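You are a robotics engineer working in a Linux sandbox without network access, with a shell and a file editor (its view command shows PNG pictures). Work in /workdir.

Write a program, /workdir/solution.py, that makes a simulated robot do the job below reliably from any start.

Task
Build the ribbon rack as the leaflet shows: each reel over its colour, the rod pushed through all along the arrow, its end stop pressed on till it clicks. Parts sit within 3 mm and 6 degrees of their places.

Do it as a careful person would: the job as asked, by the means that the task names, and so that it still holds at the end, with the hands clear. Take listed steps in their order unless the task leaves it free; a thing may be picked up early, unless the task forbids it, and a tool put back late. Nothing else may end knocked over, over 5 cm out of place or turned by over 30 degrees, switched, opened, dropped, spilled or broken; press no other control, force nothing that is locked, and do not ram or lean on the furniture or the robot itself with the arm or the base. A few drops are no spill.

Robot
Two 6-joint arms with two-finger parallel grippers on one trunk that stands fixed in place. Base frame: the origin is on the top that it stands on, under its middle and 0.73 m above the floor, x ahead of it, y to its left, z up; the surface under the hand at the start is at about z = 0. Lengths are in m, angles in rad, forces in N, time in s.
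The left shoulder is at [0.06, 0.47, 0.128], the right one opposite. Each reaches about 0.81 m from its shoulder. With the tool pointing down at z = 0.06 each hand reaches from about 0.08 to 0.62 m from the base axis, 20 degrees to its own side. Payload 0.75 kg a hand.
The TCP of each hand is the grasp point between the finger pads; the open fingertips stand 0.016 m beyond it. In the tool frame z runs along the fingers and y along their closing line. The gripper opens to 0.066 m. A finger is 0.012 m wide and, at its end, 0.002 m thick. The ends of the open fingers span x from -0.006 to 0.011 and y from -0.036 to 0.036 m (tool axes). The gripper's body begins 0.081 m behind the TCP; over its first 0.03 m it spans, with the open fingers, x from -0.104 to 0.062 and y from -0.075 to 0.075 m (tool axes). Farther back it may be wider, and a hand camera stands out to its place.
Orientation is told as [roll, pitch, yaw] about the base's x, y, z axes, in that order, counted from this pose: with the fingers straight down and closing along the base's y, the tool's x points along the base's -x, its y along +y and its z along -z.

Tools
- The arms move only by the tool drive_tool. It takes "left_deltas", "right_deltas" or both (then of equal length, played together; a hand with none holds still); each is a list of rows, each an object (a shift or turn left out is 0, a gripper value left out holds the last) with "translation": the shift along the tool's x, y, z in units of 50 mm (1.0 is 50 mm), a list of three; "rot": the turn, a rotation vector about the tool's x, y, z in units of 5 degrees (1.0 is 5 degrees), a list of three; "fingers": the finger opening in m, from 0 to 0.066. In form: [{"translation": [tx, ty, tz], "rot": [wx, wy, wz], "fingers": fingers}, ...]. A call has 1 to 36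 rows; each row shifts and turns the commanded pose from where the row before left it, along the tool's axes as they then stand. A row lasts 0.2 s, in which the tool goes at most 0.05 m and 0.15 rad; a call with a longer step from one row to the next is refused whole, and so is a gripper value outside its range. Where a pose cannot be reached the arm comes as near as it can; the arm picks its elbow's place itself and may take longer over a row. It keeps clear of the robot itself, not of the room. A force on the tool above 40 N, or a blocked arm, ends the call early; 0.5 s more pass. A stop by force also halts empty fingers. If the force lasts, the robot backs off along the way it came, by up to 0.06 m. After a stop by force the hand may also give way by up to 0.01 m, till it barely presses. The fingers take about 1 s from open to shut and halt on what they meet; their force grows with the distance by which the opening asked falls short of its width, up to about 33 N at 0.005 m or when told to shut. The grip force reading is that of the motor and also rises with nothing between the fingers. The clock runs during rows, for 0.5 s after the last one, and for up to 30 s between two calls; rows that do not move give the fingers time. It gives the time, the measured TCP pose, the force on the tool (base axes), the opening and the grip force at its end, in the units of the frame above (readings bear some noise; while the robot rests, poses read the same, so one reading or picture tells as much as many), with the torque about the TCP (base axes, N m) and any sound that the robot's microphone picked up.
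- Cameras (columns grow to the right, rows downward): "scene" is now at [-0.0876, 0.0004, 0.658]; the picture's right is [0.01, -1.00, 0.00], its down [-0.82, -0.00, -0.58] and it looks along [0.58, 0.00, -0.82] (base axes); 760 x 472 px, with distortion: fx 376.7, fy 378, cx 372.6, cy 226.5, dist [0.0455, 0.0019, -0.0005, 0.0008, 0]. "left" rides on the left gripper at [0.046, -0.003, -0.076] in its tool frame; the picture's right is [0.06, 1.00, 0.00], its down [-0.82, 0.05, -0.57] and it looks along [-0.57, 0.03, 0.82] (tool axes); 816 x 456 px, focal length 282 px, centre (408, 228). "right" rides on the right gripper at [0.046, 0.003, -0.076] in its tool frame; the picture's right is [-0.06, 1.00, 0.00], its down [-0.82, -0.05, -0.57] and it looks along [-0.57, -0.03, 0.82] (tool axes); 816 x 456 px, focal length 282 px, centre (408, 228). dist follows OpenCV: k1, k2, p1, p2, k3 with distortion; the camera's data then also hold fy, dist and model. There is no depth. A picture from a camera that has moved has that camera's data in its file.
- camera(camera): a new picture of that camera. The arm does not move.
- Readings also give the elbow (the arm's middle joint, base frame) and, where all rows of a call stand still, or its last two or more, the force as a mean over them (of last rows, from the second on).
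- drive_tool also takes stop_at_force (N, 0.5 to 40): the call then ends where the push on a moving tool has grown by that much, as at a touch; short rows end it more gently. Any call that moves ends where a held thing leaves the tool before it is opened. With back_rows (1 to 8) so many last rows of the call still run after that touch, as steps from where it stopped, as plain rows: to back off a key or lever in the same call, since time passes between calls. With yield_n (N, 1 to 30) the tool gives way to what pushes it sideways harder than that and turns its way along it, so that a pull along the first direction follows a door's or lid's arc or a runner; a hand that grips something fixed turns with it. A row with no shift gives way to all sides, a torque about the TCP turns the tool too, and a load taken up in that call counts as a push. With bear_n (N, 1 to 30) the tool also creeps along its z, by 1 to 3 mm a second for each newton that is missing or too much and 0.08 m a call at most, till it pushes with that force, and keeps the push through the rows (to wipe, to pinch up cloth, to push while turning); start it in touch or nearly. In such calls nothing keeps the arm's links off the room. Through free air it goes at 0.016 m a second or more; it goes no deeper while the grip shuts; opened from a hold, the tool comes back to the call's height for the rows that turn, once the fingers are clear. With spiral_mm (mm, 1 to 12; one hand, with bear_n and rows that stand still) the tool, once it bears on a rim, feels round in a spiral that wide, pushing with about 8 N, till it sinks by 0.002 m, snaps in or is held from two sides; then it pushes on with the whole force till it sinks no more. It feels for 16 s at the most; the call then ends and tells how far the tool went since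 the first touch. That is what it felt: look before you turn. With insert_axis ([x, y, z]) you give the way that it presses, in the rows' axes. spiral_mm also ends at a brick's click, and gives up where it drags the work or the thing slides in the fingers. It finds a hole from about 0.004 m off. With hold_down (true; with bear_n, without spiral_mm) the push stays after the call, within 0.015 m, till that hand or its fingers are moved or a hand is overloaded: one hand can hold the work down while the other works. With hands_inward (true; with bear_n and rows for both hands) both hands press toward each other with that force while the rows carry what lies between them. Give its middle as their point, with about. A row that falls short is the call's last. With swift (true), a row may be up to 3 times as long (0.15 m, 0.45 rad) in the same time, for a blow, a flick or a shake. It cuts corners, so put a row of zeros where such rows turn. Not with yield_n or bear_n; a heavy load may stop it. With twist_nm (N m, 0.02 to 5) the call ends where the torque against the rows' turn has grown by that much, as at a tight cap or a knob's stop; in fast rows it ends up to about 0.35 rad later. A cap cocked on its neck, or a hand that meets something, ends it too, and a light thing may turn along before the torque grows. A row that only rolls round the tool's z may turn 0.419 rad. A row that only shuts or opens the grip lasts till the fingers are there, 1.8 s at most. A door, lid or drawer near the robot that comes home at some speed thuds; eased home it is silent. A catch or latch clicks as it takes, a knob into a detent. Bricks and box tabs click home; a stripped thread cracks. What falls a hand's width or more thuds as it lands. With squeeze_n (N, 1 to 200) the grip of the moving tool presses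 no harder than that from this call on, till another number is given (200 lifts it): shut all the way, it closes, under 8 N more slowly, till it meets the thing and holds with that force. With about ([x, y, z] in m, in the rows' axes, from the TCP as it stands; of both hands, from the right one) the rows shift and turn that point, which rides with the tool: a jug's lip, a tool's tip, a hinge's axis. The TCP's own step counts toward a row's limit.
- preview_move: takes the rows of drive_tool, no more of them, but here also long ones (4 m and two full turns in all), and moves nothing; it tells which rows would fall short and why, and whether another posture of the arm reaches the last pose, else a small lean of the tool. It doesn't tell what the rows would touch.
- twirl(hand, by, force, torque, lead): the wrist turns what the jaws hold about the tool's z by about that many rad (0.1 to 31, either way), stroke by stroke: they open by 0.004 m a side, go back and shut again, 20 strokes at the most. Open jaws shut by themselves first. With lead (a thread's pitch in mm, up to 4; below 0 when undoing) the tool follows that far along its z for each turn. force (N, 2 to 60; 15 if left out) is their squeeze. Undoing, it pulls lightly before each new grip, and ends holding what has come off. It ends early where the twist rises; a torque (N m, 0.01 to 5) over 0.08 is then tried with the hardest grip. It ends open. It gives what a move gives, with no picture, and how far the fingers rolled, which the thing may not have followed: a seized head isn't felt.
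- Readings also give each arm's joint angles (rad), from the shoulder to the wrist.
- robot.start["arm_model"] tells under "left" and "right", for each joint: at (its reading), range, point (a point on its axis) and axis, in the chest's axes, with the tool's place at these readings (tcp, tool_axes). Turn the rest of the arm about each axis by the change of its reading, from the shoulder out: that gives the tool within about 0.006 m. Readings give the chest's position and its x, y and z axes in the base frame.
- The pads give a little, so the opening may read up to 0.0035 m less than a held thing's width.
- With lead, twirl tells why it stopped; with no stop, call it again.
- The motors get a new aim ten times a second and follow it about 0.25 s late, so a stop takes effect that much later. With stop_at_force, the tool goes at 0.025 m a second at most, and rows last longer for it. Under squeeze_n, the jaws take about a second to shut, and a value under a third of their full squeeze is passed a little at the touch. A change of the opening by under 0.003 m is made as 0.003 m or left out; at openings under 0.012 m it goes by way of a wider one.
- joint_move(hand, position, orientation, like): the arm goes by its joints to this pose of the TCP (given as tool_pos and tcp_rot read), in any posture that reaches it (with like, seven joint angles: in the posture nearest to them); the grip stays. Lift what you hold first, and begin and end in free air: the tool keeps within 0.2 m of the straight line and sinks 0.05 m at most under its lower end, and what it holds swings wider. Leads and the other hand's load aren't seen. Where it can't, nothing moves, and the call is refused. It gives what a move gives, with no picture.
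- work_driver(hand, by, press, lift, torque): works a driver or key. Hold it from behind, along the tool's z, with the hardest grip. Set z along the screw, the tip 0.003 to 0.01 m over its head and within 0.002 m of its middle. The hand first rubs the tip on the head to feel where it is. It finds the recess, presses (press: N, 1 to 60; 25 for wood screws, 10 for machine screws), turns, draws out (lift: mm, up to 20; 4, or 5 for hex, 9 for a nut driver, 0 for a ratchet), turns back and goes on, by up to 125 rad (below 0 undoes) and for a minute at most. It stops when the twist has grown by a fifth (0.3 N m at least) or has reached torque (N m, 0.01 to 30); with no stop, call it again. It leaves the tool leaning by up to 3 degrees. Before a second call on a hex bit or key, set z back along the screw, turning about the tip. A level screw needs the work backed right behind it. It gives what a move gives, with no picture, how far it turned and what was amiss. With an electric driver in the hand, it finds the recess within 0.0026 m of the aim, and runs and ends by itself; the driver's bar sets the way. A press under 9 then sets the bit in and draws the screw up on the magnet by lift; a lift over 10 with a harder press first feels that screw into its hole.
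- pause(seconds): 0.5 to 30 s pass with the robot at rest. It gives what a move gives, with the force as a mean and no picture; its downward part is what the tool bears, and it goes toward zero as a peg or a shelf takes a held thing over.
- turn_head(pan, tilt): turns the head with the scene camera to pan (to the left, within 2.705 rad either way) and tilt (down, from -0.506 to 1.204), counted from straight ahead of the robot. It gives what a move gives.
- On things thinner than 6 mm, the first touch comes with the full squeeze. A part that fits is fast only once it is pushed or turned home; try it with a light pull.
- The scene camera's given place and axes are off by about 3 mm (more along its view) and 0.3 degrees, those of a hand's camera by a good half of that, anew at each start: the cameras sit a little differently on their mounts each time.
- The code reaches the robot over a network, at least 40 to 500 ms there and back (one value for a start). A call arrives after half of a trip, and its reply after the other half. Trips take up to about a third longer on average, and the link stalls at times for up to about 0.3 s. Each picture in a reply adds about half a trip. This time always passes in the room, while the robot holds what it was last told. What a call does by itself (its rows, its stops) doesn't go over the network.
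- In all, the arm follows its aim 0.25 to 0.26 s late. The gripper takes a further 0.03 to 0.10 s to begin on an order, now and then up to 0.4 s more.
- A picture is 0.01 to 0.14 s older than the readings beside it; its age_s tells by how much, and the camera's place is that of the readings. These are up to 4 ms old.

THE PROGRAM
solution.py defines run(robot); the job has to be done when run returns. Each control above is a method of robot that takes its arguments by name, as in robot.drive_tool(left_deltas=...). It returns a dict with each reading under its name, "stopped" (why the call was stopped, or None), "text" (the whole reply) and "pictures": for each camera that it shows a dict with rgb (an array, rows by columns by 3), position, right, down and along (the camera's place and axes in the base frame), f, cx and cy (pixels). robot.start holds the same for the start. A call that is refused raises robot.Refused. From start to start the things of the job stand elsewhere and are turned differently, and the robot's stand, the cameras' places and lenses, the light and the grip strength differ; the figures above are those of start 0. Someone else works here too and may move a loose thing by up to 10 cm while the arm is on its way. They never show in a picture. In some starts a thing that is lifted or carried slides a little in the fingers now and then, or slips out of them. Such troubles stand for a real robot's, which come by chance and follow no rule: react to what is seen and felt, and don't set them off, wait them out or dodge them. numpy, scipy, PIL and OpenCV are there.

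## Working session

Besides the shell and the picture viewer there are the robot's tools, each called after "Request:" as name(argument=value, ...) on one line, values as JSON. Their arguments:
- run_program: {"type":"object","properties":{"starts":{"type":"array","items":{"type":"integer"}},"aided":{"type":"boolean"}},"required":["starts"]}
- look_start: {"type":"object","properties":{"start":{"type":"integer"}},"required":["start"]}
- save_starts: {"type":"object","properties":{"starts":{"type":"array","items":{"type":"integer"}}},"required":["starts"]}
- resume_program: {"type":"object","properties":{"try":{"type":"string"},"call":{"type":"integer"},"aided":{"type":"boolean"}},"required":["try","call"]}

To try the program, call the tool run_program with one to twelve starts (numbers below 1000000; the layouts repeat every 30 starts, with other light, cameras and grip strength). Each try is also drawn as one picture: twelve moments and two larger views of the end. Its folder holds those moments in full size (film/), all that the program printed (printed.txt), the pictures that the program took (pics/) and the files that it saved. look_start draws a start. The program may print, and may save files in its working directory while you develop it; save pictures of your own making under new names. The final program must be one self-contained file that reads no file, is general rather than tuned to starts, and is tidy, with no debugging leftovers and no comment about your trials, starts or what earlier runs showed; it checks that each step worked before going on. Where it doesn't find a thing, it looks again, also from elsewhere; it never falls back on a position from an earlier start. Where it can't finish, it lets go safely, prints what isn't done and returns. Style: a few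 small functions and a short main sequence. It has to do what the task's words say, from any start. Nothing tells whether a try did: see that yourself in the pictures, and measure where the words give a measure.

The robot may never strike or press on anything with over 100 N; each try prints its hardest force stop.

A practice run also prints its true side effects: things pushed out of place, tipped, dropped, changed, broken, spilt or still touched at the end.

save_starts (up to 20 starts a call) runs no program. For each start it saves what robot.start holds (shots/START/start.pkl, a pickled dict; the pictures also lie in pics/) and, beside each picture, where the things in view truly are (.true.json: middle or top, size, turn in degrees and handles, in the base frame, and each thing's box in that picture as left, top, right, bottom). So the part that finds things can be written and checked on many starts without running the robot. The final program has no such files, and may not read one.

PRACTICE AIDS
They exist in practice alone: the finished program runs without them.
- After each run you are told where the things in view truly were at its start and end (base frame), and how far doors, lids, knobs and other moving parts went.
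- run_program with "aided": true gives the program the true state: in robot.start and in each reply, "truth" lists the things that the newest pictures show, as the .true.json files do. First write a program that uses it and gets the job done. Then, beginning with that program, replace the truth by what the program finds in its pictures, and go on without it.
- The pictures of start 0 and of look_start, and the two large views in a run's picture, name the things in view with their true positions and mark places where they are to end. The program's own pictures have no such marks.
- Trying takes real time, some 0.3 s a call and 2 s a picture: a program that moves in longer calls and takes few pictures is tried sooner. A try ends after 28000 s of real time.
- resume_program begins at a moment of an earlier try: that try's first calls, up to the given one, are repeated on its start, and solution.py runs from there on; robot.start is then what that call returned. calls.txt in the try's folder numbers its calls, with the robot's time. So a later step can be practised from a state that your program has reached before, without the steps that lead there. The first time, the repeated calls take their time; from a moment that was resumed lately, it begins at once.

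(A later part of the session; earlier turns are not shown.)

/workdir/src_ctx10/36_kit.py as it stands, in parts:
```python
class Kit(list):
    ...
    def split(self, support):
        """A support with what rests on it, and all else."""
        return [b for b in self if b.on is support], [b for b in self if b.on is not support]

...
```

Request:
run_program(starts=[64,66,67,68], aided=true)

```text
start 64: the program ran to its end; ended at 1951 s after 955 calls; force stops 0; side effects: none; picture: runs/058_start64/film.png
truly, at the start (base frame, m): rack base middle [0.398, -0.056, 0.021], turned -75.0 degrees; divider middle [0.241, 0.324, 0.037], turned -113.0 degrees; divider middle [0.224, 0.284, 0.037], turned -113.0 degrees; divider middle [0.206, 0.244, 0.037], turned -113.0 degrees; divider middle [0.189, 0.203, 0.037], turned -113.0 degrees; divider middle [0.171, 0.163, 0.037], turned -113.0 degrees; divider middle [0.154, 0.122, 0.037], turned -113.0 degrees; red ribbon reel middle [0.438, 0.229, 0.034], turned 1.0 degrees; yellow ribbon reel middle [0.435, 0.394, 0.034], turned 1.0 degrees; green ribbon reel middle [0.438, 0.174, 0.034], turned 1.0 degrees; blue ribbon reel middle [0.437, 0.284, 0.034], turned 1.0 degrees; purple ribbon reel middle [0.436, 0.339, 0.034], turned 1.0 degrees; reel rod middle [0.231, -0.362, 0.025], turned -15.0 degrees; guide bar middle [0.505, -0.412, 0.005], turned -98.0 degrees; brass inch scale middle [0.223, -0.114, 0.019], turned -66.0 degrees; black end stop middle [0.28, -0.373, 0.016], turned 165.0 degrees
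truly, at the end (base frame, m): rack base middle [0.397, -0.058, 0.021], turned -74.0 degrees; divider middle [0.388, 0.043, 0.041], turned -74.0 degrees; divider middle [0.398, 0.005, 0.041], turned 106.0 degrees; divider middle [0.409, -0.034, 0.041], turned -74.0 degrees; divider middle [0.42, -0.072, 0.041], turned -74.0 degrees; divider middle [0.43, -0.111, 0.041], turned -74.0 degrees; divider middle [0.441, -0.149, 0.041], turned -74.0 degrees; red ribbon reel middle [0.086, 0.245, 0.029], turned 17.0 degrees; yellow ribbon reel middle [0.404, -0.017, 0.052], turned -164.0 degrees; green ribbon reel middle [0.415, -0.055, 0.051], turned -164.0 degrees; blue ribbon reel middle [0.426, -0.093, 0.052], turned -164.0 degrees; purple ribbon reel middle [0.436, -0.131, 0.051], turned -164.0 degrees; reel rod middle [0.231, -0.362, 0.025], turned -15.0 degrees; guide bar middle [0.505, -0.412, 0.005], turned -98.0 degrees; brass inch scale middle [0.223, -0.114, 0.019], turned -66.0 degrees; black end stop middle [0.28, -0.373, 0.016], turned 165.0 degrees
red reel: the red reel does not go in
red reel: the red reel does not go in
red reel: the red reel does not go in
red reel: the red reel does not go in
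red reel: the red reel does not go in
Not done: red reel, threading the rod, pushing the rod home, end stop, guide bar, scale (gave up after 5 attempts).

start 66: the program ran to its end; ended at 1677 s after 951 calls; force stops 0; side effects: none; picture: runs/058_start66/film.png
truly, at the start (base frame, m): rack base middle [0.344, -0.059, 0.021], turned -97.0 degrees; divider middle [0.212, 0.34, 0.037], turned -120.0 degrees; divider middle [0.19, 0.302, 0.037], turned -120.0 degrees; divider middle [0.168, 0.264, 0.037], turned -120.0 degrees; divider middle [0.146, 0.226, 0.037], turned -120.0 degrees; divider middle [0.124, 0.188, 0.037], turned -120.0 degrees; divider middle [0.102, 0.15, 0.037], turned -120.0 degrees; red ribbon reel middle [0.342, 0.229, 0.034], turned -4.0 degrees; yellow ribbon reel middle [0.353, 0.394, 0.034], turned -4.0 degrees; green ribbon reel middle [0.338, 0.174, 0.034], turned -4.0 degrees; blue ribbon reel middle [0.346, 0.284, 0.034], turned -4.0 degrees; purple ribbon reel middle [0.349, 0.339, 0.034], turned -4.0 degrees; reel rod middle [0.216, -0.407, 0.025], turned 2.0 degrees; guide bar middle [0.522, -0.377, 0.005], turned -160.0 degrees; brass inch scale middle [0.199, -0.089, 0.019], turned -114.0 degrees; black end stop middle [0.267, -0.403, 0.016], turned -178.0 degrees
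truly, at the end (base frame, m): rack base middle [0.345, -0.056, 0.021], turned -96.0 degrees; divider middle [0.373, 0.042, 0.041], turned 85.0 degrees; divider middle [0.369, 0.002, 0.041], turned 85.0 degrees; divider middle [0.366, -0.038, 0.041], turned 85.0 degrees; divider middle [0.361, -0.078, 0.041], turned 85.0 degrees; divider middle [0.358, -0.118, 0.041], turned 84.0 degrees; divider middle [0.354, -0.157, 0.041], turned 84.0 degrees; red ribbon reel middle [0.371, 0.02, 0.053], turned -6.0 degrees; yellow ribbon reel middle [0.368, -0.019, 0.053], turned 174.0 degrees; green ribbon reel middle [0.364, -0.06, 0.053], turned 174.0 degrees; blue ribbon reel middle [0.36, -0.099, 0.053], turned 174.0 degrees; purple ribbon reel middle [0.356, -0.137, 0.053], turned 174.0 degrees; reel rod middle [0.364, -0.061, 0.056], turned 174.0 degrees; guide bar middle [0.317, -0.054, 0.031], turned 84.0 degrees; brass inch scale middle [0.298, -0.052, 0.025], turned -96.0 degrees; black end stop middle [0.376, 0.06, 0.056], turned -5.0 degrees
end stop: the end stop was not gripped
end stop: the end stop was not gripped
end stop: the end stop was not gripped
end stop: the end stop was not gripped

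start 67: the program ran to its end; ended at 1794 s after 954 calls; force stops 0; side effects: none; picture: runs/058_start67/film.png
truly, at the start (base frame, m): rack base middle [0.394, -0.045, 0.021], turned -79.0 degrees; divider middle [0.21, 0.313, 0.037], turned -81.0 degrees; divider middle [0.217, 0.27, 0.037], turned -81.0 degrees; divider middle [0.224, 0.226, 0.037], turned -81.0 degrees; divider middle [0.231, 0.183, 0.037], turned -81.0 degrees; divider middle [0.238, 0.139, 0.037], turned -81.0 degrees; divider middle [0.244, 0.096, 0.037], turned -81.0 degrees; red ribbon reel middle [0.397, 0.236, 0.034], turned -15.0 degrees; yellow ribbon reel middle [0.439, 0.395, 0.034], turned -15.0 degrees; green ribbon reel middle [0.383, 0.182, 0.034], turned -15.0 degrees; blue ribbon reel middle [0.411, 0.289, 0.034], turned -15.0 degrees; purple ribbon reel middle [0.425, 0.342, 0.034], turned -15.0 degrees; reel rod middle [0.211, -0.332, 0.025], turned -7.0 degrees; guide bar middle [0.439, -0.282, 0.005], turned -9.0 degrees; brass inch scale middle [0.199, -0.081, 0.019], turned -126.0 degrees; black end stop middle [0.262, -0.337, 0.016], turned 173.0 degrees
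truly, at the end (base frame, m): rack base middle [0.396, -0.04, 0.021], turned -78.0 degrees; divider middle [0.393, 0.062, 0.041], turned 102.0 degrees; divider middle [0.401, 0.023, 0.041], turned 102.0 degrees; divider middle [0.409, -0.017, 0.041], turned 102.0 degrees; divider middle [0.417, -0.056, 0.041], turned 101.0 degrees; divider middle [0.425, -0.095, 0.041], turned 102.0 degrees; divider middle [0.433, -0.134, 0.041], turned -78.0 degrees; red ribbon reel middle [0.397, 0.041, 0.053], turned -168.0 degrees; yellow ribbon reel middle [0.404, 0.003, 0.053], turned -169.0 degrees; green ribbon reel middle [0.412, -0.036, 0.053], turned -169.0 degrees; blue ribbon reel middle [0.42, -0.076, 0.053], turned -170.0 degrees; purple ribbon reel middle [0.428, -0.114, 0.053], turned 12.0 degrees; reel rod middle [0.413, -0.039, 0.056], turned -169.0 degrees; guide bar middle [0.368, -0.045, 0.031], turned 102.0 degrees; brass inch scale middle [0.349, -0.048, 0.025], turned -78.0 degrees; black end stop middle [0.389, 0.081, 0.056], turned -169.0 degrees
purple reel: the base is not where it was
threading the rod: the rod is not seen between the fingers
threading the rod: the rod does not go through
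pushing the rod home: the rod is not where it was

start 68: the program ran to its end; ended at 2127 s after 1004 calls; force stops 0; side effects: none; picture: runs/058_start68/film.png
truly, at the start (base frame, m): rack base middle [0.371, -0.037, 0.021], turned -84.0 degrees; divider middle [0.221, 0.38, 0.037], turned -86.0 degrees; divider middle [0.224, 0.336, 0.037], turned -86.0 degrees; divider middle [0.227, 0.292, 0.037], turned -86.0 degrees; divider middle [0.23, 0.248, 0.037], turned -86.0 degrees; divider middle [0.233, 0.204, 0.037], turned -86.0 degrees; divider middle [0.236, 0.16, 0.037], turned -86.0 degrees; red ribbon reel middle [0.384, 0.251, 0.034], turned -3.0 degrees; yellow ribbon reel middle [0.393, 0.416, 0.034], turned -3.0 degrees; green ribbon reel middle [0.381, 0.196, 0.034], turned -3.0 degrees; blue ribbon reel middle [0.387, 0.306, 0.034], turned -3.0 degrees; purple ribbon reel middle [0.39, 0.361, 0.034], turned -3.0 degrees; reel rod middle [0.159, -0.249, 0.025], turned 6.0 degrees; guide bar middle [0.326, -0.376, 0.005], turned -81.0 degrees; brass inch scale middle [0.228, 0.013, 0.019], turned -120.0 degrees; black end stop middle [0.209, -0.242, 0.016], turned -174.0 degrees
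truly, at the end (base frame, m): rack base middle [0.372, -0.035, 0.021], turned -83.0 degrees; divider middle [0.379, 0.066, 0.041], turned 97.0 degrees; divider middle [0.383, 0.027, 0.041], turned 97.0 degrees; divider middle [0.388, -0.013, 0.041], turned 97.0 degrees; divider middle [0.393, -0.053, 0.041], turned -83.0 degrees; divider middle [0.397, -0.093, 0.041], turned -83.0 degrees; divider middle [0.402, -0.132, 0.041], turned -83.0 degrees; red ribbon reel middle [0.38, 0.048, 0.053], turned -173.0 degrees; yellow ribbon reel middle [0.386, 0.008, 0.053], turned -173.0 degrees; green ribbon reel middle [0.39, -0.031, 0.053], turned -173.0 degrees; blue ribbon reel middle [0.395, -0.072, 0.053], turned 7.0 degrees; purple ribbon reel middle [0.399, -0.112, 0.053], turned -173.0 degrees; reel rod middle [0.391, -0.036, 0.056], turned -173.0 degrees; guide bar middle [0.345, -0.038, 0.031], turned -83.0 degrees; brass inch scale middle [0.325, -0.042, 0.025], turned -83.0 degrees; black end stop middle [0.376, 0.085, 0.056], turned -173.0 degrees
blue reel: the blue reel does not go in
threading the rod: the rod does not go through
threading the rod: the first hole is not found
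```

```bash
cd /workdir; for s in 64 66 67 68; do echo "== $s: $(grep -c 'INSERT ok divider' runs/058_start$s/log.txt) ok, $(grep -c 'INSERT failed divider' runs/058_start$s/log.txt) failed; spirals: $(grep -c SPIRAL runs/058_start$s/log.txt)"; grep "INSERT failed" runs/058_start$s/log.txt | cut -d' ' -f4-5 | sort | uniq -c | tr '\n' ' '; echo; done; python3 - <<'EOF'
import re
L=open('/workdir/runs/058_start64/log.txt').read().split('\n')
i=[k for k,l in enumerate(L) if l.startswith('SAVED red')][0]
print('\n'.join(l[:150] for l in L[i:i+75] if not re.match(r'\s+(back|forth)',l)))
EOF
```

```text
== 64: 6 ok, 1 failed; spirals: 3
      1 divider 0      25 red reel       1 yellow reel 
== 66: 6 ok, 0 failed; spirals: 1

== 67: 6 ok, 0 failed; spirals: 4

== 68: 6 ok, 0 failed; spirals: 2
      5 blue reel 
SAVED red reel after call 613 time 1174.20
PLAN red reel [('left', 14, -80)]
 WAY left 13.60 2.40 5.93 24 [-46.0, 21.0, 109.0, 61.0, 34.0, -94.0] [-68.0, 50.0, 57.0, 44.0, 73.0, -97.0]
  sight left reel tray 0.80 196 [1.1 2.6 1.9 1.3 1.3 1.4]
  sight left reel tray 0.81 275 [0.9 -0.4 0.4 -0.4 0.1 0.1]
  measure left red reel 0.90 105 [0.1 -0.1 0.0 -0.0 -0.1 -0.2]
  [d068_pick call 622]
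   settle 0 [-5.3 -1.6 -1.6 0.4 -0.8 -0.0]
   settle 1 [-1.6 -1.5 -0.9 0.1 -0.2 0.2]
  at part [1.2 0.1 -0.3 0.1 -0.2 -0.1]
  hold 23.20 [-0.0 -0.2 0.7 -0.3 0.0 -0.0]
  sight left base 0.66 378 [-3.1 -3.2 -3.1 -1.4 -0.7 -1.6]
  measure left red reel 0.83 102 [-0.1 -0.2 -1.0 -0.0 0.2 -0.1]
  sight left base 0.66 410 [0.4 -0.1 0.8 0.3 -0.0 -0.1]
  measure left red reel 0.83 108 [0.0 0.0 -0.1 -0.0 0.1 -0.1]
  [d069_above call 636]
   settle 0 [1.6 -1.0 5.8 0.1 -0.9 -0.2]
   settle 1 [0.0 0.2 1.5 0.3 0.0 -0.2]
 START red reel 0 [0.0 0.2 1.5 0.3 0.0 -0.2] 640
  DOWN 3.50 [6.7 12.1 44.0 3.0 -3.4 0.3] [-1.3 -1.4 27.8] 641
  sight left base 0.40 344 [0.6 1.2 -0.6 0.5 0.4 -0.2]
  measure left red reel 0.43 105 [-0.9 -0.3 -0.3 -0.0 0.0 0.0]
  [d070_in call 642]
  THEN [6.5 13.8 44.0 3.4 -2.9 0.5] 642
 INSERT failed red reel 0
  sight left base 0.58 488 [-0.8 -1.5 0.8 -0.6 -0.3 0.2]
  measure left red reel 0.41 116 [0.0 -0.3 0.0 -0.0 -0.0 0.1]
  [d071_above call 645]
   settle 0 [-0.3 0.2 -1.1 0.1 0.1 -0.1]
   settle 1 [0.8 -0.6 0.4 -0.2 -0.2 -0.2]
   settle 2 [0.1 -0.6 -4.0 0.0 0.4 -0.2]
   settle 3 [-0.0 -0.5 0.8 -0.1 -0.2 0.1]
 START red reel 1 [-0.0 -0.5 0.8 -0.1 -0.2 0.1] 653
  DOWN 3.50 [5.4 13.4 40.4 3.1 -3.4 0.7] [ 0.5 -0.1 23.5] 654
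  sight left base 0.48 321 [0.7 -0.2 0.2 -0.2 -0.5 -0.1]
  measure left red reel 0.15 106 [-0.1 -0.0 -0.0 -0.0 0.0 -0.0]
  [d072_in call 655]
  THEN [3.9 18.3 39.4 2.6 -3.4 0.9] 655
 INSERT failed red reel 1
  sight left base 0.57 495 [-0.6 -0.1 -0.3 0.2 0.3 0.1]
  measure left red reel 0.11 115 [-0.2 0.0 0.0 0.0 -0.0 0.0]
  [d073_above call 658]
   settle 0 [-0.6 -0.3 -1.8 -0.3 0.2 0.1]
   settle 1 [1.0 0.8 0.9 0.1 -0.3 0.1]
   settle 2 [0.1 -0.3 0.6 0.0 -0.4 0.1]
 START red reel 2 [0.1 -0.3 0.6 0.0 -0.4 0.1] 664
  DOWN 3.50 [1.9 15.5 30.2 2.6 -2.1 1.0] [ 2.7 -2.9 20.5] 665
  sight left base 0.53 423 [0.8 0.5 -0.2 0.3 0.0 0.1]
  measure left red reel 0.07 110 [-0.0 0.0 0.0 0.0 -0.0 0.0]
  [d074_in call 666]
  THEN [2.2 17.6 30.6 2.7 -2.1 1.3] 666
 INSERT failed red reel 2
  sight left base 0.60 496 [-0.7 0.0 0.4 -0.2 0.1 -0.1]
```

```bash
cd /workdir; wc -l src/*; ls runs | tail -20
```

```text
   63 src/00_head.py
   86 src/10_shapes.py
   72 src/20_models.py
  215 src/30_vision.py
   98 src/35_find.py
   62 src/36_kit.py
  153 src/40_arm.py
  183 src/50_hand.py
  217 src/60_handling.py
   69 src/70_steps.py
  252 src/75_rod.py
   60 src/78_bar.py
  105 src/90_main.py
 1635 total
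051_start66
051_start74
052_start64
052_start66
052_start74
053_start64
053_start66
053_start74
054_start64
054_start66
054_start72
054_start74
055_start64
055_start66
056_start72
057_start72
058_start64
058_start66
058_start67
058_start68
```

```bash
cd /workdir; cat src/40_arm* src/50_hand*
```

```text
# ---------------------------------------------------------------- the arms

DOWN = turn(y=180)
JOINT_LIMITS = np.array([(-170, 170), (-88, 78), (-99, 163), (-170, 170), (12, 123), (-171, 171)])
PLAY = np.array([(0.35, 0.5, 0.9, 0.35, 0.45, 0.4), (0, 2.5, 0.3, 0, 0, 0)])  # degrees, and more for each metre of reach
SAG = np.array([(0, -0.4, 0.5, 0, 0, 0), (0, 2.9, -0.3, 0, 0, 0)])
RUN_UP = np.array([0.3, 0.8, 0.5, 0.5, 0.5, 0.5])
STIFFNESS = np.array([1.25, 5, 5.2, 1.05, 1.4, 0.5])  # N m for each degree


class Trouble(Exception):
    """A step did not work out."""


class Arm:
    """One arm as its motors read it: kinematics, the pose last commanded (aim) and the lag of its joints."""

    def __init__(self, robot, side):
        self.robot, self.side, self.sign = robot, side, 1 if side == 'left' else -1
        model = robot.start['arm_model'][side]
        points = np.array([model['point'][i] for i in (1, 3, 5)] + [model['tcp']])
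        self.shoulder = points[0] + robot.start['chest position']
        self.links = norm(np.diff(points, axis=0), axis=1)
        self.take(robot.start)
        self.aim, self.goal, self.trim = self.reading, self.reading, np.zeros((2, 6))

    def take(self, reply):
        self.reply, self.opening = reply, reply[self.side + '_gripper_width']
        self.force = np.array(reply[self.side + '_contact_force'])
        self.reading = shift(*reply[self.side + '_tool_pos'])
        self.reading[:3, :3] = Rotation.from_euler('xyz', reply[self.side + '_tcp_rot']).as_matrix() @ DOWN[:3, :3]

    @property
    def joints(self):
        return self.inverse(self.reading)

    def forward(self, q):
        upper, fore, hand = self.links
        return (shift(*self.shoulder) @ turn(z=q[0]) @ turn(y=q[1]) @ shift(z=upper) @ turn(y=q[2]) @ shift(z=fore)
                @ turn(z=q[3]) @ turn(y=q[4]) @ turn(z=q[5]) @ shift(z=hand))

    def elbow(self, pose):
        q = self.inverse(pose)
        return apply(turn(z=q[0]) @ turn(y=q[1]), (0, 0, self.links[0])) + self.shoulder

    def inverse(self, pose):
        upper, fore, hand = self.links
        x, y, z = wrist = pose[:3, 3] - hand * pose[:3, 2] - self.shoulder
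        elbow = np.arccos(np.clip((wrist @ wrist - upper ** 2 - fore ** 2) / (2 * upper * fore), -1, 0.975))
        lean = np.arctan2(np.hypot(x, y), z) - np.arctan2(fore * np.sin(elbow), upper + fore * np.cos(elbow))
        q = np.degrees([np.arctan2(y, x), lean, elbow])
        rest = (turn(z=q[0]) @ turn(y=q[1] + q[2])).T @ pose
        angles = np.arctan2(rest[1, 2], rest[0, 2]), np.arccos(min(rest[2, 2], 1)), np.arctan2(rest[2, 1], -rest[2, 0])
        return np.concatenate([q, np.degrees(angles)])

    def room(self, pose):
        """Degrees left to the nearest end of a joint, or steps of 2 mm to the full stretch; below zero is out of reach."""
        q, wrist = self.inverse(pose), pose[:3, 3] - self.links[2] * pose[:3, 2] - self.shoulder
        stretch = (0.993 * self.links[:2].sum() - norm(wrist)) / (2 * MM)
        return min((q - JOINT_LIMITS[:, 0]).min(), (JOINT_LIMITS[:, 1] - q).min(), stretch)

    def clearance(self, points):
        """Steps of 2 mm between these points and the foot of the arm or the trunk."""
        to_foot = norm(points[:, :2] - self.shoulder[:2], axis=1) - 0.15 + 0.32 * points[:, 2]
        return min(to_foot.min(), norm(points[:, :2], axis=1).min() - 0.08) / (2 * MM)

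    def reaches(self, pose):
        """Asks the robot whether it can come down to this pose, and go a little nearer to its shoulder."""
        inward = (self.shoulder - pose[:3, 3]) * (1, 1, 0)
        line = self.line(self.aim, step(z=100) @ pose, 1)
        aims = [line[len(line) // 2], line[-1], shift(*4 * MM * inward / norm(inward)) @ pose]
        return 'fall short' not in self.robot.preview_move(**{self.side + '_deltas': self.rows(aims)})['text']

    def strain(self, force):
        """How far each joint has to be aimed ahead for the tool to push with this force."""
        q = self.joints
        shifts = np.array([(self.forward(q + nudge) - self.forward(q))[:3, 3] for nudge in 0.01 * np.eye(6)])
        return shifts @ force / np.radians(0.01) / STIFFNESS

    def rows(self, aims):
        steps = [between(a, b) for a, b in zip([self.aim] + aims, aims)]
        return [{'translation': (s[:3] / 0.05).tolist(), 'rot': (s[3:] / 5).tolist()} for s in steps]

    def play_out(self, aims):
        """Commands these poses, one a row."""
        for first in range(0, len(aims), 36):
            part = aims[first:first + 36]
            self.take(self.robot.drive_tool(**{self.side + '_deltas': self.rows(part)}))
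            self.aim = part[-1]
            if self.reply['stopped'] or 'out of reach' in self.reply['text']:
                self.aim = self.goal = self.reading
                note(self.reply['text'][:300])  # dev
                raise Trouble(f"the {self.side} arm was stopped: {self.reply['stopped'] or 'out of reach'}")

    def line(self, start, goal, pace):
        """Poses on a straight line; the tool turns the way round that the joints allow."""
        first, last = self.inverse(start), self.inverse(goal)
        swing = max(norm(between(start, goal)[3:]), abs(last[5] - first[5]) + abs(last[0] - first[0]))
        length = max(norm(goal[:3, 3] - start[:3, 3]), abs(last - first)[:3].max() / 200)
        count = int(max(length / pace, swing / 5.5)) + 1
        poses = []
        for part in np.arange(1, count + 1) / count:
            pose = self.forward(first + part * (last - first))
            pose[:3, 3] = start[:3, 3] + part * (goal[:3, 3] - start[:3, 3])
            poses.append(pose)
        return poses

    def joint_path(self, poses, pace):
        line = poses[:1]
        for goal in poses[1:]:
            if self.room(goal) < -8:
                raise Trouble(f'the {self.side} arm cannot reach {goal[:3, 3].round(3)}')
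            line += self.line(line[-1], goal, pace)
        return np.array([self.inverse(pose) for pose in line])

    def follow(self, path, gain=0):
        """Leads the joints along a path, each aimed ahead by its sag and by the play that friction gives it.

        With a gain, what a joint misses at the end trims its lag for the way that it last went.
        """
        lag, aims = path[0] - self.inverse(self.aim), []
        for before, q in zip(path, path[1:]):
            rising, most = np.int8(q > before), np.minimum(12 * abs(q - before), 1)
            reach = 1, norm(self.forward(q)[:2, 3] - self.shoulder[:2])
            wanted = rising.choose(self.trim) + reach @ (SAG + (0.5 - rising) * PLAY)
            lag += np.clip(wanted - lag, -most, most)
            aims.append(self.forward(q - lag))
        self.goal = self.forward(path[-1])
        self.play_out(aims)
        self.trim[rising, range(6)] += gain * np.clip(self.joints - path[-1], -0.6, 0.6) * (abs(wanted - lag) < 0.05)

    def run_up(self, goal, onward, gain):
        """Backs off, and comes to the goal with each joint moving the way that leads onward."""
        q, now = self.inverse(goal), self.joints
        back = q - np.where(self.inverse(onward) > q, RUN_UP, -RUN_UP)
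        self.follow(np.linspace(now, back, int(abs(back - now).max() / 0.8) + 5), gain)
        note('     back', (self.joints - back).round(2).tolist())  # dev
        self.follow(np.linspace(back, q, 7), gain)
        note('     forth', (self.joints - q).round(2).tolist(), self.trim.round(2).tolist())  # dev

    def jump(self, pose):
        """Goes by the joints to a pose, which is then the aim whatever that was before."""
        angles = Rotation.from_matrix(pose[:3, :3] @ DOWN[:3, :3]).as_euler('xyz')
        self.take(self.robot.joint_move(hand=self.side, position=pose[:3, 3].tolist(), orientation=angles.tolist(),
                                        like=self.reply[self.side + '_joint angles']))
        self.aim = self.goal = pose

    def grip(self, opening):
        """Sets the fingers' opening in mm."""
        if opening == 0 or abs(opening * MM - self.opening) > 2 * MM:
            self.take(self.robot.drive_tool(**{self.side + '_deltas': [{'fingers': min(opening, 66) * MM}]}))


# ---------------------------------------------------------------- the hands, steered by their cameras

FIRST_LOOK, NEXT_LOOK = (8, 8, 7, 3, 3, 3), (1.5, 1.5, 1.5, 0.7, 0.7, 0.7)
SEEN, CLEAR, ELBOW_ROOM, ENOUGH_ROOM = 0.3, 0.105, 0.095, 16
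HAND_CORNERS = np.array([(x, y, -60) for x in (-20, 20) for y in (-52, 52)] + [(-63, 0, -160)]) * MM
HAND_BULK = np.array([(x, y * side, z) for side in (-1, 1) for x, y, z in (
    (-22, 75, -81), (22, 75, -81), (62, 20, -81), (-104, 20, -81), (-104, 20, -130), (-30, 30, -200), (30, 30, -200))]) * MM


class Lost(Trouble):
    """A thing is not where it was thought to be."""


class Hand(Arm):
    """An arm that knows from its pictures how far its tool truly lies from where it is read."""

    def __init__(self, robot, side, world):
        self.world, self.mate = world, None
        self.load = self.hold = self.way = self.source = None
        self.offset, self.skew = np.zeros(3), np.eye(3)
        super().__init__(robot, side)
        self.mount = inv(self.reading) @ View(robot.start['pictures'][side]).pose
        self.eye, self.home = self.mount, shift(0.3, 0.4 * self.sign, 0.26) @ DOWN

    @property
    def pose(self):
        pose = shift(*self.reading[:3, 3] + self.offset)
        pose[:3, :3] = self.skew @ self.reading[:3, :3]
        return pose

    @pose.setter
    def pose(self, pose):
        self.offset, self.skew = pose[:3, 3] - self.reading[:3, 3], pose[:3, :3] @ self.reading[:3, :3].T

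    def take(self, reply):
        super().take(reply)
        if self.load:
            self.load.pose = self.pose @ self.hold

    def as_read(self, pose):
        read = shift(*pose[:3, 3] - self.offset)
        read[:3, :3] = self.skew.T @ pose[:3, :3]
        return read

    def carrying(self, pose):
        """Where the tool has to be for its load to have this pose."""
        return pose @ inv(self.hold)

    def holds(self):
        if self.load:
            self.grip(0)
        return bool(self.load) and self.opening / MM > max(self.way.width - 4, 0.8)

    def raised(self, pose):
        """This tool pose, lifted till fingers and load pass over all things."""
        lowest = pose[2, 3] - 20 * MM
        if self.load:
            lowest = min(lowest, apply(pose @ self.hold, self.load.shape.corners)[:, 2].min())
        return shift(z=max(CLEAR - lowest, 0)) @ pose

    def move(self, *goals, pace=0.025):
        self.follow(self.joint_path([self.reading] + [self.as_read(goal) for goal in goals], pace))

    def margin(self, pose):
        """The least room that a pose leaves the joints, the hand and its load, as far as it matters."""
        read, points = self.as_read(pose), apply(pose, HAND_BULK)
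        rooms = [ENOUGH_ROOM, self.room(read), self.clearance(apply(read, HAND_CORNERS)),
                 (ELBOW_ROOM - self.sign * (self.elbow(read) - self.shoulder)[1]) / (2 * MM)]
        if self.load:
            load = apply(pose, np.linspace(0, apply(self.hold, self.load.shape.corners[::5]), 8).reshape(-1, 3))
            rooms, points = rooms + [self.clearance(load)], np.vstack([points, load])
        return min(*rooms, self.world.free_space(points) / (2 * MM))

    def fly(self, goal):
        """Goes over all things to the goal. Where the straight way is tight, it turns at a roomier place."""
        first, last = self.raised(self.pose), self.raised(goal)
        height, enough, flights = max(first[2, 3], last[2, 3]), min(self.margin(first), self.margin(last), 12) - 2, []
        spots = [first[:3, 3], last[:3, 3]] + [(x, y * self.sign, height) for y in (0.25, 0.12, 0.38) for x in (0.3, 0.38, 0.22)]
        for stops in [[]] + [[shift(*spot - end[:3, 3]) @ end for end in (first, last)] for spot in spots]:
            stops = [first, *stops, last]
            flight = [self.raised(pose) for a, b in zip(stops, stops[1:]) for pose in self.line(a, b, 0.029)]
            flights.append((min(map(self.margin, flight)), flight))
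            if flights[-1][0] > enough:
                break
        if len(flights) > 1: note('  FLY', self.side, enough, *[float(f[0]) for f in flights])  # dev
        self.move(first, *max(flights, key=lambda entry: entry[0])[1], goal, pace=0.03)
        self.trim -= self.trim.mean(0) / 2

    def feel(self, *goals, pace=0.002):
        """Goes on from the last goal where it may touch something."""
        self.follow(self.joint_path([self.goal] + [self.as_read(goal) for goal in goals], pace))

    def spiral(self, width=3):
        """Bears down and feels round for an opening. Tells whether the load sank; if not, it is lifted off."""
        before = self.reading  # dev
        self.take(self.robot.drive_tool(**{self.side + '_deltas': [{}] * 3}, bear_n=6, spiral_mm=width,
                                        insert_axis=(-self.pose[2, :3]).tolist()))
        self.aim = self.goal = self.reading
        note('  SPIRAL', ((self.reading - before)[:3, 3] * 1000).round(1), self.reply['stopped'])  # dev
        if self.reply['stopped']:
            return True
        self.feel(step(z=35) @ self.pose, pace=0.004)
        self.jump(self.reading)
        return False

    def sink(self, goal, pace=0.002):
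        """Goes down to a goal, and aims up to 6 mm lower where the hand stays above it. Returns that allowance."""
        extra = 0
        for _ in range(3):
            self.feel(shift(z=-extra) @ goal, pace=pace)
            short = self.pose[2, 3] - goal[2, 3]
            if short < 1.2 * MM or extra > 5 * MM:
                break
            extra = min(extra + short, 6 * MM)
        return shift(z=-extra)

    def settle(self, goal, onward, within, about=np.eye(4), tries=range(1, 8)):
        """Comes to the goal again and again till a frame on the tool misses by less than given (mm, degrees)."""
        for attempt in range(tries.stop):
            self.run_up(self.as_read(goal), self.as_read(onward), 0.7 / (1 + attempt / 4))
            miss = between(goal @ about, self.pose @ about)
            note('   settle', attempt, miss)  # dev
            if attempt in tries and (abs(miss) < in_metres(within) * (1 + attempt / 8)).all():
                return

    def park(self):
        self.fly(shift(*self.home[:3, 3] - self.pose[:3, 3]) @ self.pose if self.load else self.home)

    def picture(self):
        view = View(self.robot.camera(camera=self.side)['pictures'][self.side])
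        self.reading = view.pose @ inv(self.mount)
        return self.place_view(view)

    def place_view(self, view):
        view.pose = self.pose @ self.eye
        if self.load:
            self.load.pose = self.pose @ self.hold
        return view

    def clutter(self, bodies):
        """What may hide these bodies or lie behind them."""
        middle = self.pose[:3, 3]
        near = [b for b in self.world if b not in bodies and norm(b.pose[:3, 3] - middle) < 0.25 + b.shape.radius]
        return near + finger_bodies(self.pose, self.opening) + finger_bodies(self.mate.pose, self.mate.opening)

    def calibrate(self):
        """Finds from the open fingertips how the camera sits on the hand."""
        view = self.picture()
        tips, roots = (finger_bodies(self.pose, self.opening, [kind]) for kind in (FINGERTIPS, FINGER_ROOTS))
        share, _, twist = fit(view, tips, roots, view.pose, in_metres((2, 2, 2, 0.2, 0.2, 0.2)))
        note('calibrate', share, twist)  # dev
        if share > 0.4:
            self.eye = self.eye @ inv(from_twist(twist))

    def sight(self, support, slack=NEXT_LOOK):
        """Takes a picture and corrects the tool's pose by a support and the things on it."""
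        view, bodies = self.picture(), [b for b in self.world if b.on is support and not b.loose]
        for slack in dict.fromkeys((slack, FIRST_LOOK)):
            copies = [Body(b.name, b.shape, b.pose) for b in bodies]
            share, count, twist = fit(view, copies, self.clutter(bodies), self.pose, in_metres(slack), wide=slack[0] > 2)
            note('  sight', self.side, support.name, share, count, twist)  # dev
            if share > SEEN and count > 40:
                self.pose = self.pose @ inv(from_twist(twist))
                return self.place_view(view)
        shot(self, view, 'lost')  # dev
        raise Lost(f'the {support.name} is not where it was')

    def measure(self, view, body, slack):
        """Corrects the pose of a body and of what rests on it. The slack counts in its axes; a load turns about the fingers."""
        before = body.pose
        pivot = before @ shift(*inv(self.hold)[:3, 3]) if body is self.load else before
        share, count, twist = fit(view, [body], self.clutter([body]), pivot, in_metres(slack), wide=max(slack) > 2)
        note('  measure', self.side, body.name, share, count, twist)  # dev
        if share < SEEN:
            body.pose = before
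        for b in self.world:
            if b.on is body and b is not body:
                b.pose = body.pose @ inv(before) @ b.pose
        if body is self.load:
            self.hold = inv(self.pose) @ body.pose
        return share >= SEEN
```

```bash
cd /workdir; cat src/60_handling* src/70_steps*
```

```text
# ---------------------------------------------------------------- picking and placing

FLIPS = np.eye(4), turn(z=180)
BETWEEN_PADS = 1, 0, 1, 0, 1, 0
SNUG, LOOSE = (1, 1, 0.3, 1, 1, 1), (4, 4, 0.5, 0.5, 0.5, 4)


def lean(pitch):
    """A tool that closes along y and points down and, by the pitch, along x; its camera is on the side of -x."""
    return turn(y=-pitch) @ DOWN


Way = namedtuple('Way', 'cost grip width taken_as put_as')


def worth(hand, way):
    """The least room that a way of moving a part leaves the arm, less the way's own cost."""
    return min(hand.margin(shift(z=z) @ pose @ way.grip) for pose in (way.taken_as, way.put_as) for z in (0, 0.095)) - way.cost


def crowding(hand, part, way):
    """A cost for fingers that come within 3 mm of the table or of other things, and for the hand within 12 mm."""
    fingers = np.vstack([(FINGER_POINTS + (0, way.width / 2 + 5, 0)) * (1, side, 1) for side in (-1, 1)]) * MM
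    gaps = [3 * MM]
    for tool in (way.taken_as @ way.grip, way.put_as @ way.grip):
        near = [b for b in hand.world if b is not part and norm(b.pose[:3, 3] - tool[:3, 3]) < b.shape.radius + 0.13]
        for points, spare in ((apply(tool, fingers), 0), (apply(tool, HAND_BULK), 9 * MM)):
            gaps += [gap - spare for gap in (points[:, 2].min(), *(b.distance(points) for b in near))]
    return 3 * (3 - min(gaps) / MM)


def best_way(hand, part, ways):
    costs = [(crowding(hand, part, way), way) for way in ways]
    for cost, way in sorted(costs, key=lambda entry: entry[0] - worth(hand, entry[1]))[:20]:
        if cost > 24:
            continue
        hand.grip(way.width + 16)
        if all(hand.reaches(hand.as_read(pose @ way.grip)) for pose in (way.taken_as, way.put_as)):
            note(' WAY', hand.side, worth(hand, way), way.cost, crowding(hand, part, way), way.width, hand.inverse(way.taken_as @ way.grip).round().tolist(), hand.inverse(way.put_as @ way.grip).round().tolist())  # dev
            return way
        note(' refused', worth(hand, way))  # dev
    raise Trouble(f'the {hand.side} arm finds no way to reach the {part.name} and its place')


def backed(tool, distance):
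    """This tool pose, drawn back (mm) as steeply as it can go without moving along its closing line."""
    way = np.array([0, 0, 1]) - tool[2, 1] * tool[:3, 1]
    return step(*way * distance / norm(way)) @ tool


def grasp(hand, part, way, clear, slack=None, gap=10):
    """Comes down on a part from so far (mm) above its grip and shuts the fingers on it."""
    part.pose, grip, width = way.taken_as, way.grip, way.width
    hand.grip(width + 24)
    hand.fly(step(z=25 + 30 * abs((part.pose @ grip)[2, 1])) @ backed(part.pose @ grip, clear))
    hand.sight(part.on, FIRST_LOOK)
    hand.move(backed(part.pose @ grip, clear + 5))
    view = hand.sight(part.on)
    if not hand.measure(view, part, slack or (LOOSE if part.loose else SNUG)):
        shot(hand, view, 'missing')  # dev
        part.missing = True
        raise Lost(f'the {part.name} is not where it was')
    shot(hand, view, 'pick')  # dev
    goal = part.pose @ grip
    hand.grip(width + gap)
    hand.settle(backed(goal, clear), goal, (2, 1.5, 3, 1, 1, 1), tries=range(4))
    hand.sink(goal, pace=0.005)
    note('  at part', between(part.pose, hand.pose @ inv(grip)))  # dev
    hand.grip(0)
    if not -4 < hand.opening / MM - width < 0.8:
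        note('  opening', hand.opening * 1000)  # dev
        raise Lost(f'the {part.name} was not gripped')
    hand.load, hand.way, hand.source = part, way._replace(taken_as=part.pose), part.on
    part.on, part.loose, part.missing = None, False, False
    hand.hold = from_twist(between(hand.pose, goal) * BETWEEN_PADS) @ inv(grip)
    note('  hold', hand.opening * 1000, between(inv(grip), hand.hold))  # dev


def pick(hand, part, ways, clear, gap=10):
    """Takes a part in the best of these ways, unless the hand has it already, and returns that way."""
    if hand.load is not part:
        grasp(hand, part, best_way(hand, part, ways), clear, gap=gap)
        hand.feel(step(z=15) @ hand.pose, pace=0.004)
        hand.move(hand.raised(hand.pose))
    return hand.way


def let_go(hand, support, opening):
    part, hand.load = hand.load, None
    hand.grip(opening)
    part.on = support
    hand.feel(backed(hand.pose, 12), pace=0.003)
    hand.move(backed(hand.pose, 30))


def withdraw(hand):
    """Takes a hand up and away, with its load if it still has one."""
    if not hand.holds():
        part, hand.load = hand.load, None
        if part:
            part.pose, part.on, part.loose, part.missing = hand.way.taken_as, hand.source, True, True
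        hand.grip(hand.opening / MM + 10)
    hand.feel(backed(hand.pose, 12), pace=0.003)
    hand.park()


def on_deck(base, pose, x, y):
    """This upright pose, shifted to stand at a place (mm) on the deck."""
    return shift(*apply(base.pose, np.array([x, y, DECK]) * MM) - pose[:3, 3]) @ pose


def height(part, seat):
    return (part.pose[2, 3] - seat[2, 3]) / MM


def approach(hand, base, pose, slip):
    """Carries the load to 25 mm above a pose and looks how it is held; it may have slid by about the slip."""
    hand.fly(hand.carrying(step(z=25) @ pose))
    hand.measure(hand.sight(base, FIRST_LOOK), hand.load, slip)


def lower(hand, seat, z):
    """Lowers the load to a height above its seat (mm). Tells whether it got there without being held up."""
    hand.feel(hand.carrying(step(z=z) @ seat))
    note('  DOWN', z, between(seat, hand.load.pose), hand.force, CALLS[0])  # dev
    return height(hand.load, seat) < z + 3


def rest(hand, base, spot, along):
    """Presses the load on a spot of the deck. Level there at a known height, it shows how far along an axis it is held."""
    part, free = hand.load, np.eye(6)[along]
    level = 1 - np.eye(6)[2] - np.eye(6)[4 - along]
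    approach(hand, base, spot, (0.3, 0.3, 0.01, 0.3, 0.3, 0.5))
    lower(hand, spot, -7)
    view = hand.sight(base)
    part.pose = spot @ from_twist(between(spot, part.pose) * level)
    keep(hand, view, 'square%d' % CALLS[0])  # dev
    hand.measure(view, part, 0.01 + 0.4 * level + 2.6 * free)
    shot(hand, view, 'resting')  # dev
    note('  THEN resting', between(spot, part.pose), CALLS[0])  # dev


def insert(hand, base, start, enter, within, slip, tries=5):
    """Lines the load up at a start right above its place, and calls enter till that tells that it went in."""
    part = hand.load
    for attempt in range(tries):
        if height(part, start) < 0:
            hand.feel(step(z=-height(part, start)) @ hand.pose, pace=0.004)
        hand.move(hand.carrying(step(z=4) @ start), pace=0.008)
        view = hand.sight(base)
        hand.measure(view, part, slip)
        shot(hand, view, 'above')  # dev
        hand.settle(hand.carrying(start), hand.carrying(step(z=-10) @ start), within, hand.hold)
        note(' START', part.name, attempt, between(start, part.pose), CALLS[0])  # dev
        if enter():
            note(' INSERT ok', part.name, attempt)  # dev
            return True
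        note(' INSERT failed', part.name, attempt)  # dev
    return False


def set_down(hand, base, seat, z, slip, short):
    """Lowers the load the last of the way, and looks whether it has got to less than so much (mm) above its seat."""
    lower(hand, seat, z)
    view = hand.sight(base)
    hand.measure(view, hand.load, slip)
    shot(hand, view, 'in')  # dev
    note('  THEN', between(seat, hand.load.pose), CALLS[0])  # dev
    return height(hand.load, seat) < short


def check_seated(hand, part, seat, slack, look=NEXT_LOOK):
    part.pose, part.loose = seat, True
    view = hand.sight(part.on, look)
    seen = hand.measure(view, part, slack)
    misses = apply(part.pose - seat, part.shape.corners)
    note(' SEATED', part.name, seen, between(seat, part.pose), CALLS[0])  # dev
    shot(hand, view, 'seated')  # dev
    if not seen or norm(misses.mean(0)) > 3 * MM or abs(misses[:, 2]).max() > 4.5 * MM:
        raise Trouble(f'the {part.name} does not sit right')
    part.pose, part.loose = seat, False


def check_from_aside(hand, part, seat, axis, slack):
    """Steps aside along an axis of the rack to look at a part's face, where its height and tilt show."""
    lookouts = [hand.raised(shift(*part.on.pose[:3, axis] * far) @ hand.pose) for far in (-0.09, -0.06, 0.09, 0.06)]
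    hand.fly(max(lookouts, key=lambda pose: min(hand.margin(pose), 5)))
    check_seated(hand, part, seat, slack, FIRST_LOOK)


def sits(part, seat):
    return part.on is not None and not part.loose and norm(part.pose[:3, 3] - seat[:3, 3]) < MM


def make_way(worker):
    if worker.mate.pose[1, 3] * worker.mate.sign < 0.3:
        worker.mate.park()


def deliver(hands, part, base, seat, free_seats, ways, move):
    """Brings a part to its seat with one hand or, where none reaches both, by way of a free seat."""
    def value(plan):
        return min(max(worth(hand, way) for way in ways(a, b)) for hand, a, b in plan) - 7 * len(plan)
    for hand in hands:
        if hand.load is part:
            move(hand, part, base, seat)
    if sits(part, seat):
        return
    plans = [[(hand, part.pose, seat)] for hand in hands]
    first, second = sorted(hands, key=lambda hand: norm(hand.shoulder - part.pose[:3, 3]))
    plan = max(plans + [[(first, part.pose, via), (second, via, seat)] for via in free_seats], key=value)
    note('PLAN', part.name, [(hand.side, round(max(worth(hand, way) for way in ways(a, b))), round((inv(base.pose) @ b)[0, 3] * 1000)) for hand, a, b in plan])  # dev
    for hand, _, goal in plan:
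        make_way(hand)
        move(hand, part, base, goal)


# ---------------------------------------------------------------- dividers and reels

def slot(base, x):
    return base.pose @ step(x, ROW, DECK - 12)


def cradle(base, x):
    return base.pose @ step(x, ROW, DECK + 29.3)


def divider_ways(pose, seat):
    grips = [(abs(pitch - 20) / 10, step(z=36) @ turn(z=90) @ lean(pitch), 12) for pitch in range(-30, 41, 10)]
    grips += [(9, step(z=36) @ lean(pitch), 46) for pitch in (-25, -10, 10, 25)]
    return [Way(*grip, pose @ a, seat @ b) for grip in grips for a in FLIPS for b in FLIPS]


def reel_ways(pose, seat):
    in_tray = pose[2, 3] < (DECK + 20) * MM
    return [Way(abs(pitch - 18) / 10 + abs(roll) / 30, step(0, -3, 20.5) @ turn(z=90) @ lean(pitch) @ step(-8, 0, -16), 24,
                pose @ a @ turn(x=roll), seat @ b)
            for pitch in range(2, 43, 8) for roll in ((-30, -15, 0) if in_tray else (0,)) for a in FLIPS for b in FLIPS]


def standing_places(base):
    return [on_deck(base, base.pose, x, FRONT) for x in range(-80, 81, 20)]


def move_divider(hand, part, base, seat):
    def enter():
        return lower(hand, seat, 7) and lower(hand, seat, 0.5) or hand.spiral(2)
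    way = pick(hand, part, divider_ways(part.pose, seat), 45, gap=12)
    seat = way.put_as
    spots = [shift(*(place - seat)[:3, 3]) @ seat for place in standing_places(base)]
    spot = max(spots, key=lambda spot: min(hand.margin(hand.carrying(spot)), 8) / 4 - norm(spot - seat) / 0.02)
    rest(hand, base, spot, 1)
    if abs(seat[2, 3] - spot[2, 3]) < MM:
        hand.feel(hand.pose)
        let_go(hand, base, way.width + 12)
        part.loose = True
        return
    if not insert(hand, base, step(z=22) @ seat, enter, (0.6, 0.7, 2.5, 1, 1, 0.5), (1, 0.4, 0.1, 0.2, 0.5, 0.5), tries=2):
        raise Trouble('the divider does not go in')
    let_go(hand, base, way.width + 12)
    check_from_aside(hand, part, seat, 0, (0.5, 3, 3, 8, 0.5, 0.5))


def move_reel(hand, part, base, seat):
    def enter():
        return set_down(hand, base, seat, 3.5, slip, 16)
    seat, slip = pick(hand, part, reel_ways(part.pose, seat), 15).put_as, (1, 0.5, 0.5, 0.01, 0.5, 0.5)
    approach(hand, base, step(z=52) @ seat, slip)
    if not insert(hand, base, step(z=52) @ seat, enter, (0.7, 2, 3, 9, 1, 1), slip):
        raise Trouble(f'the {part.name} does not go in')
    let_go(hand, base, 32)
    check_seated(hand, part, seat, (1, 0.3, 2, 0.01, 1, 1))


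def from_the_right(base, places):
    return sorted(places, key=lambda x: slot(base, x)[1, 3])


def set_divider(hands, kit, part, x):
    deliver(hands, part, kit.base, slot(kit.base, x), standing_places(kit.base), divider_ways, move_divider)


def set_reel(hands, kit, part, x, free):
    deliver(hands, part, kit.base, cradle(kit.base, x), [cradle(kit.base, at) for at in free], reel_ways, move_reel)
```

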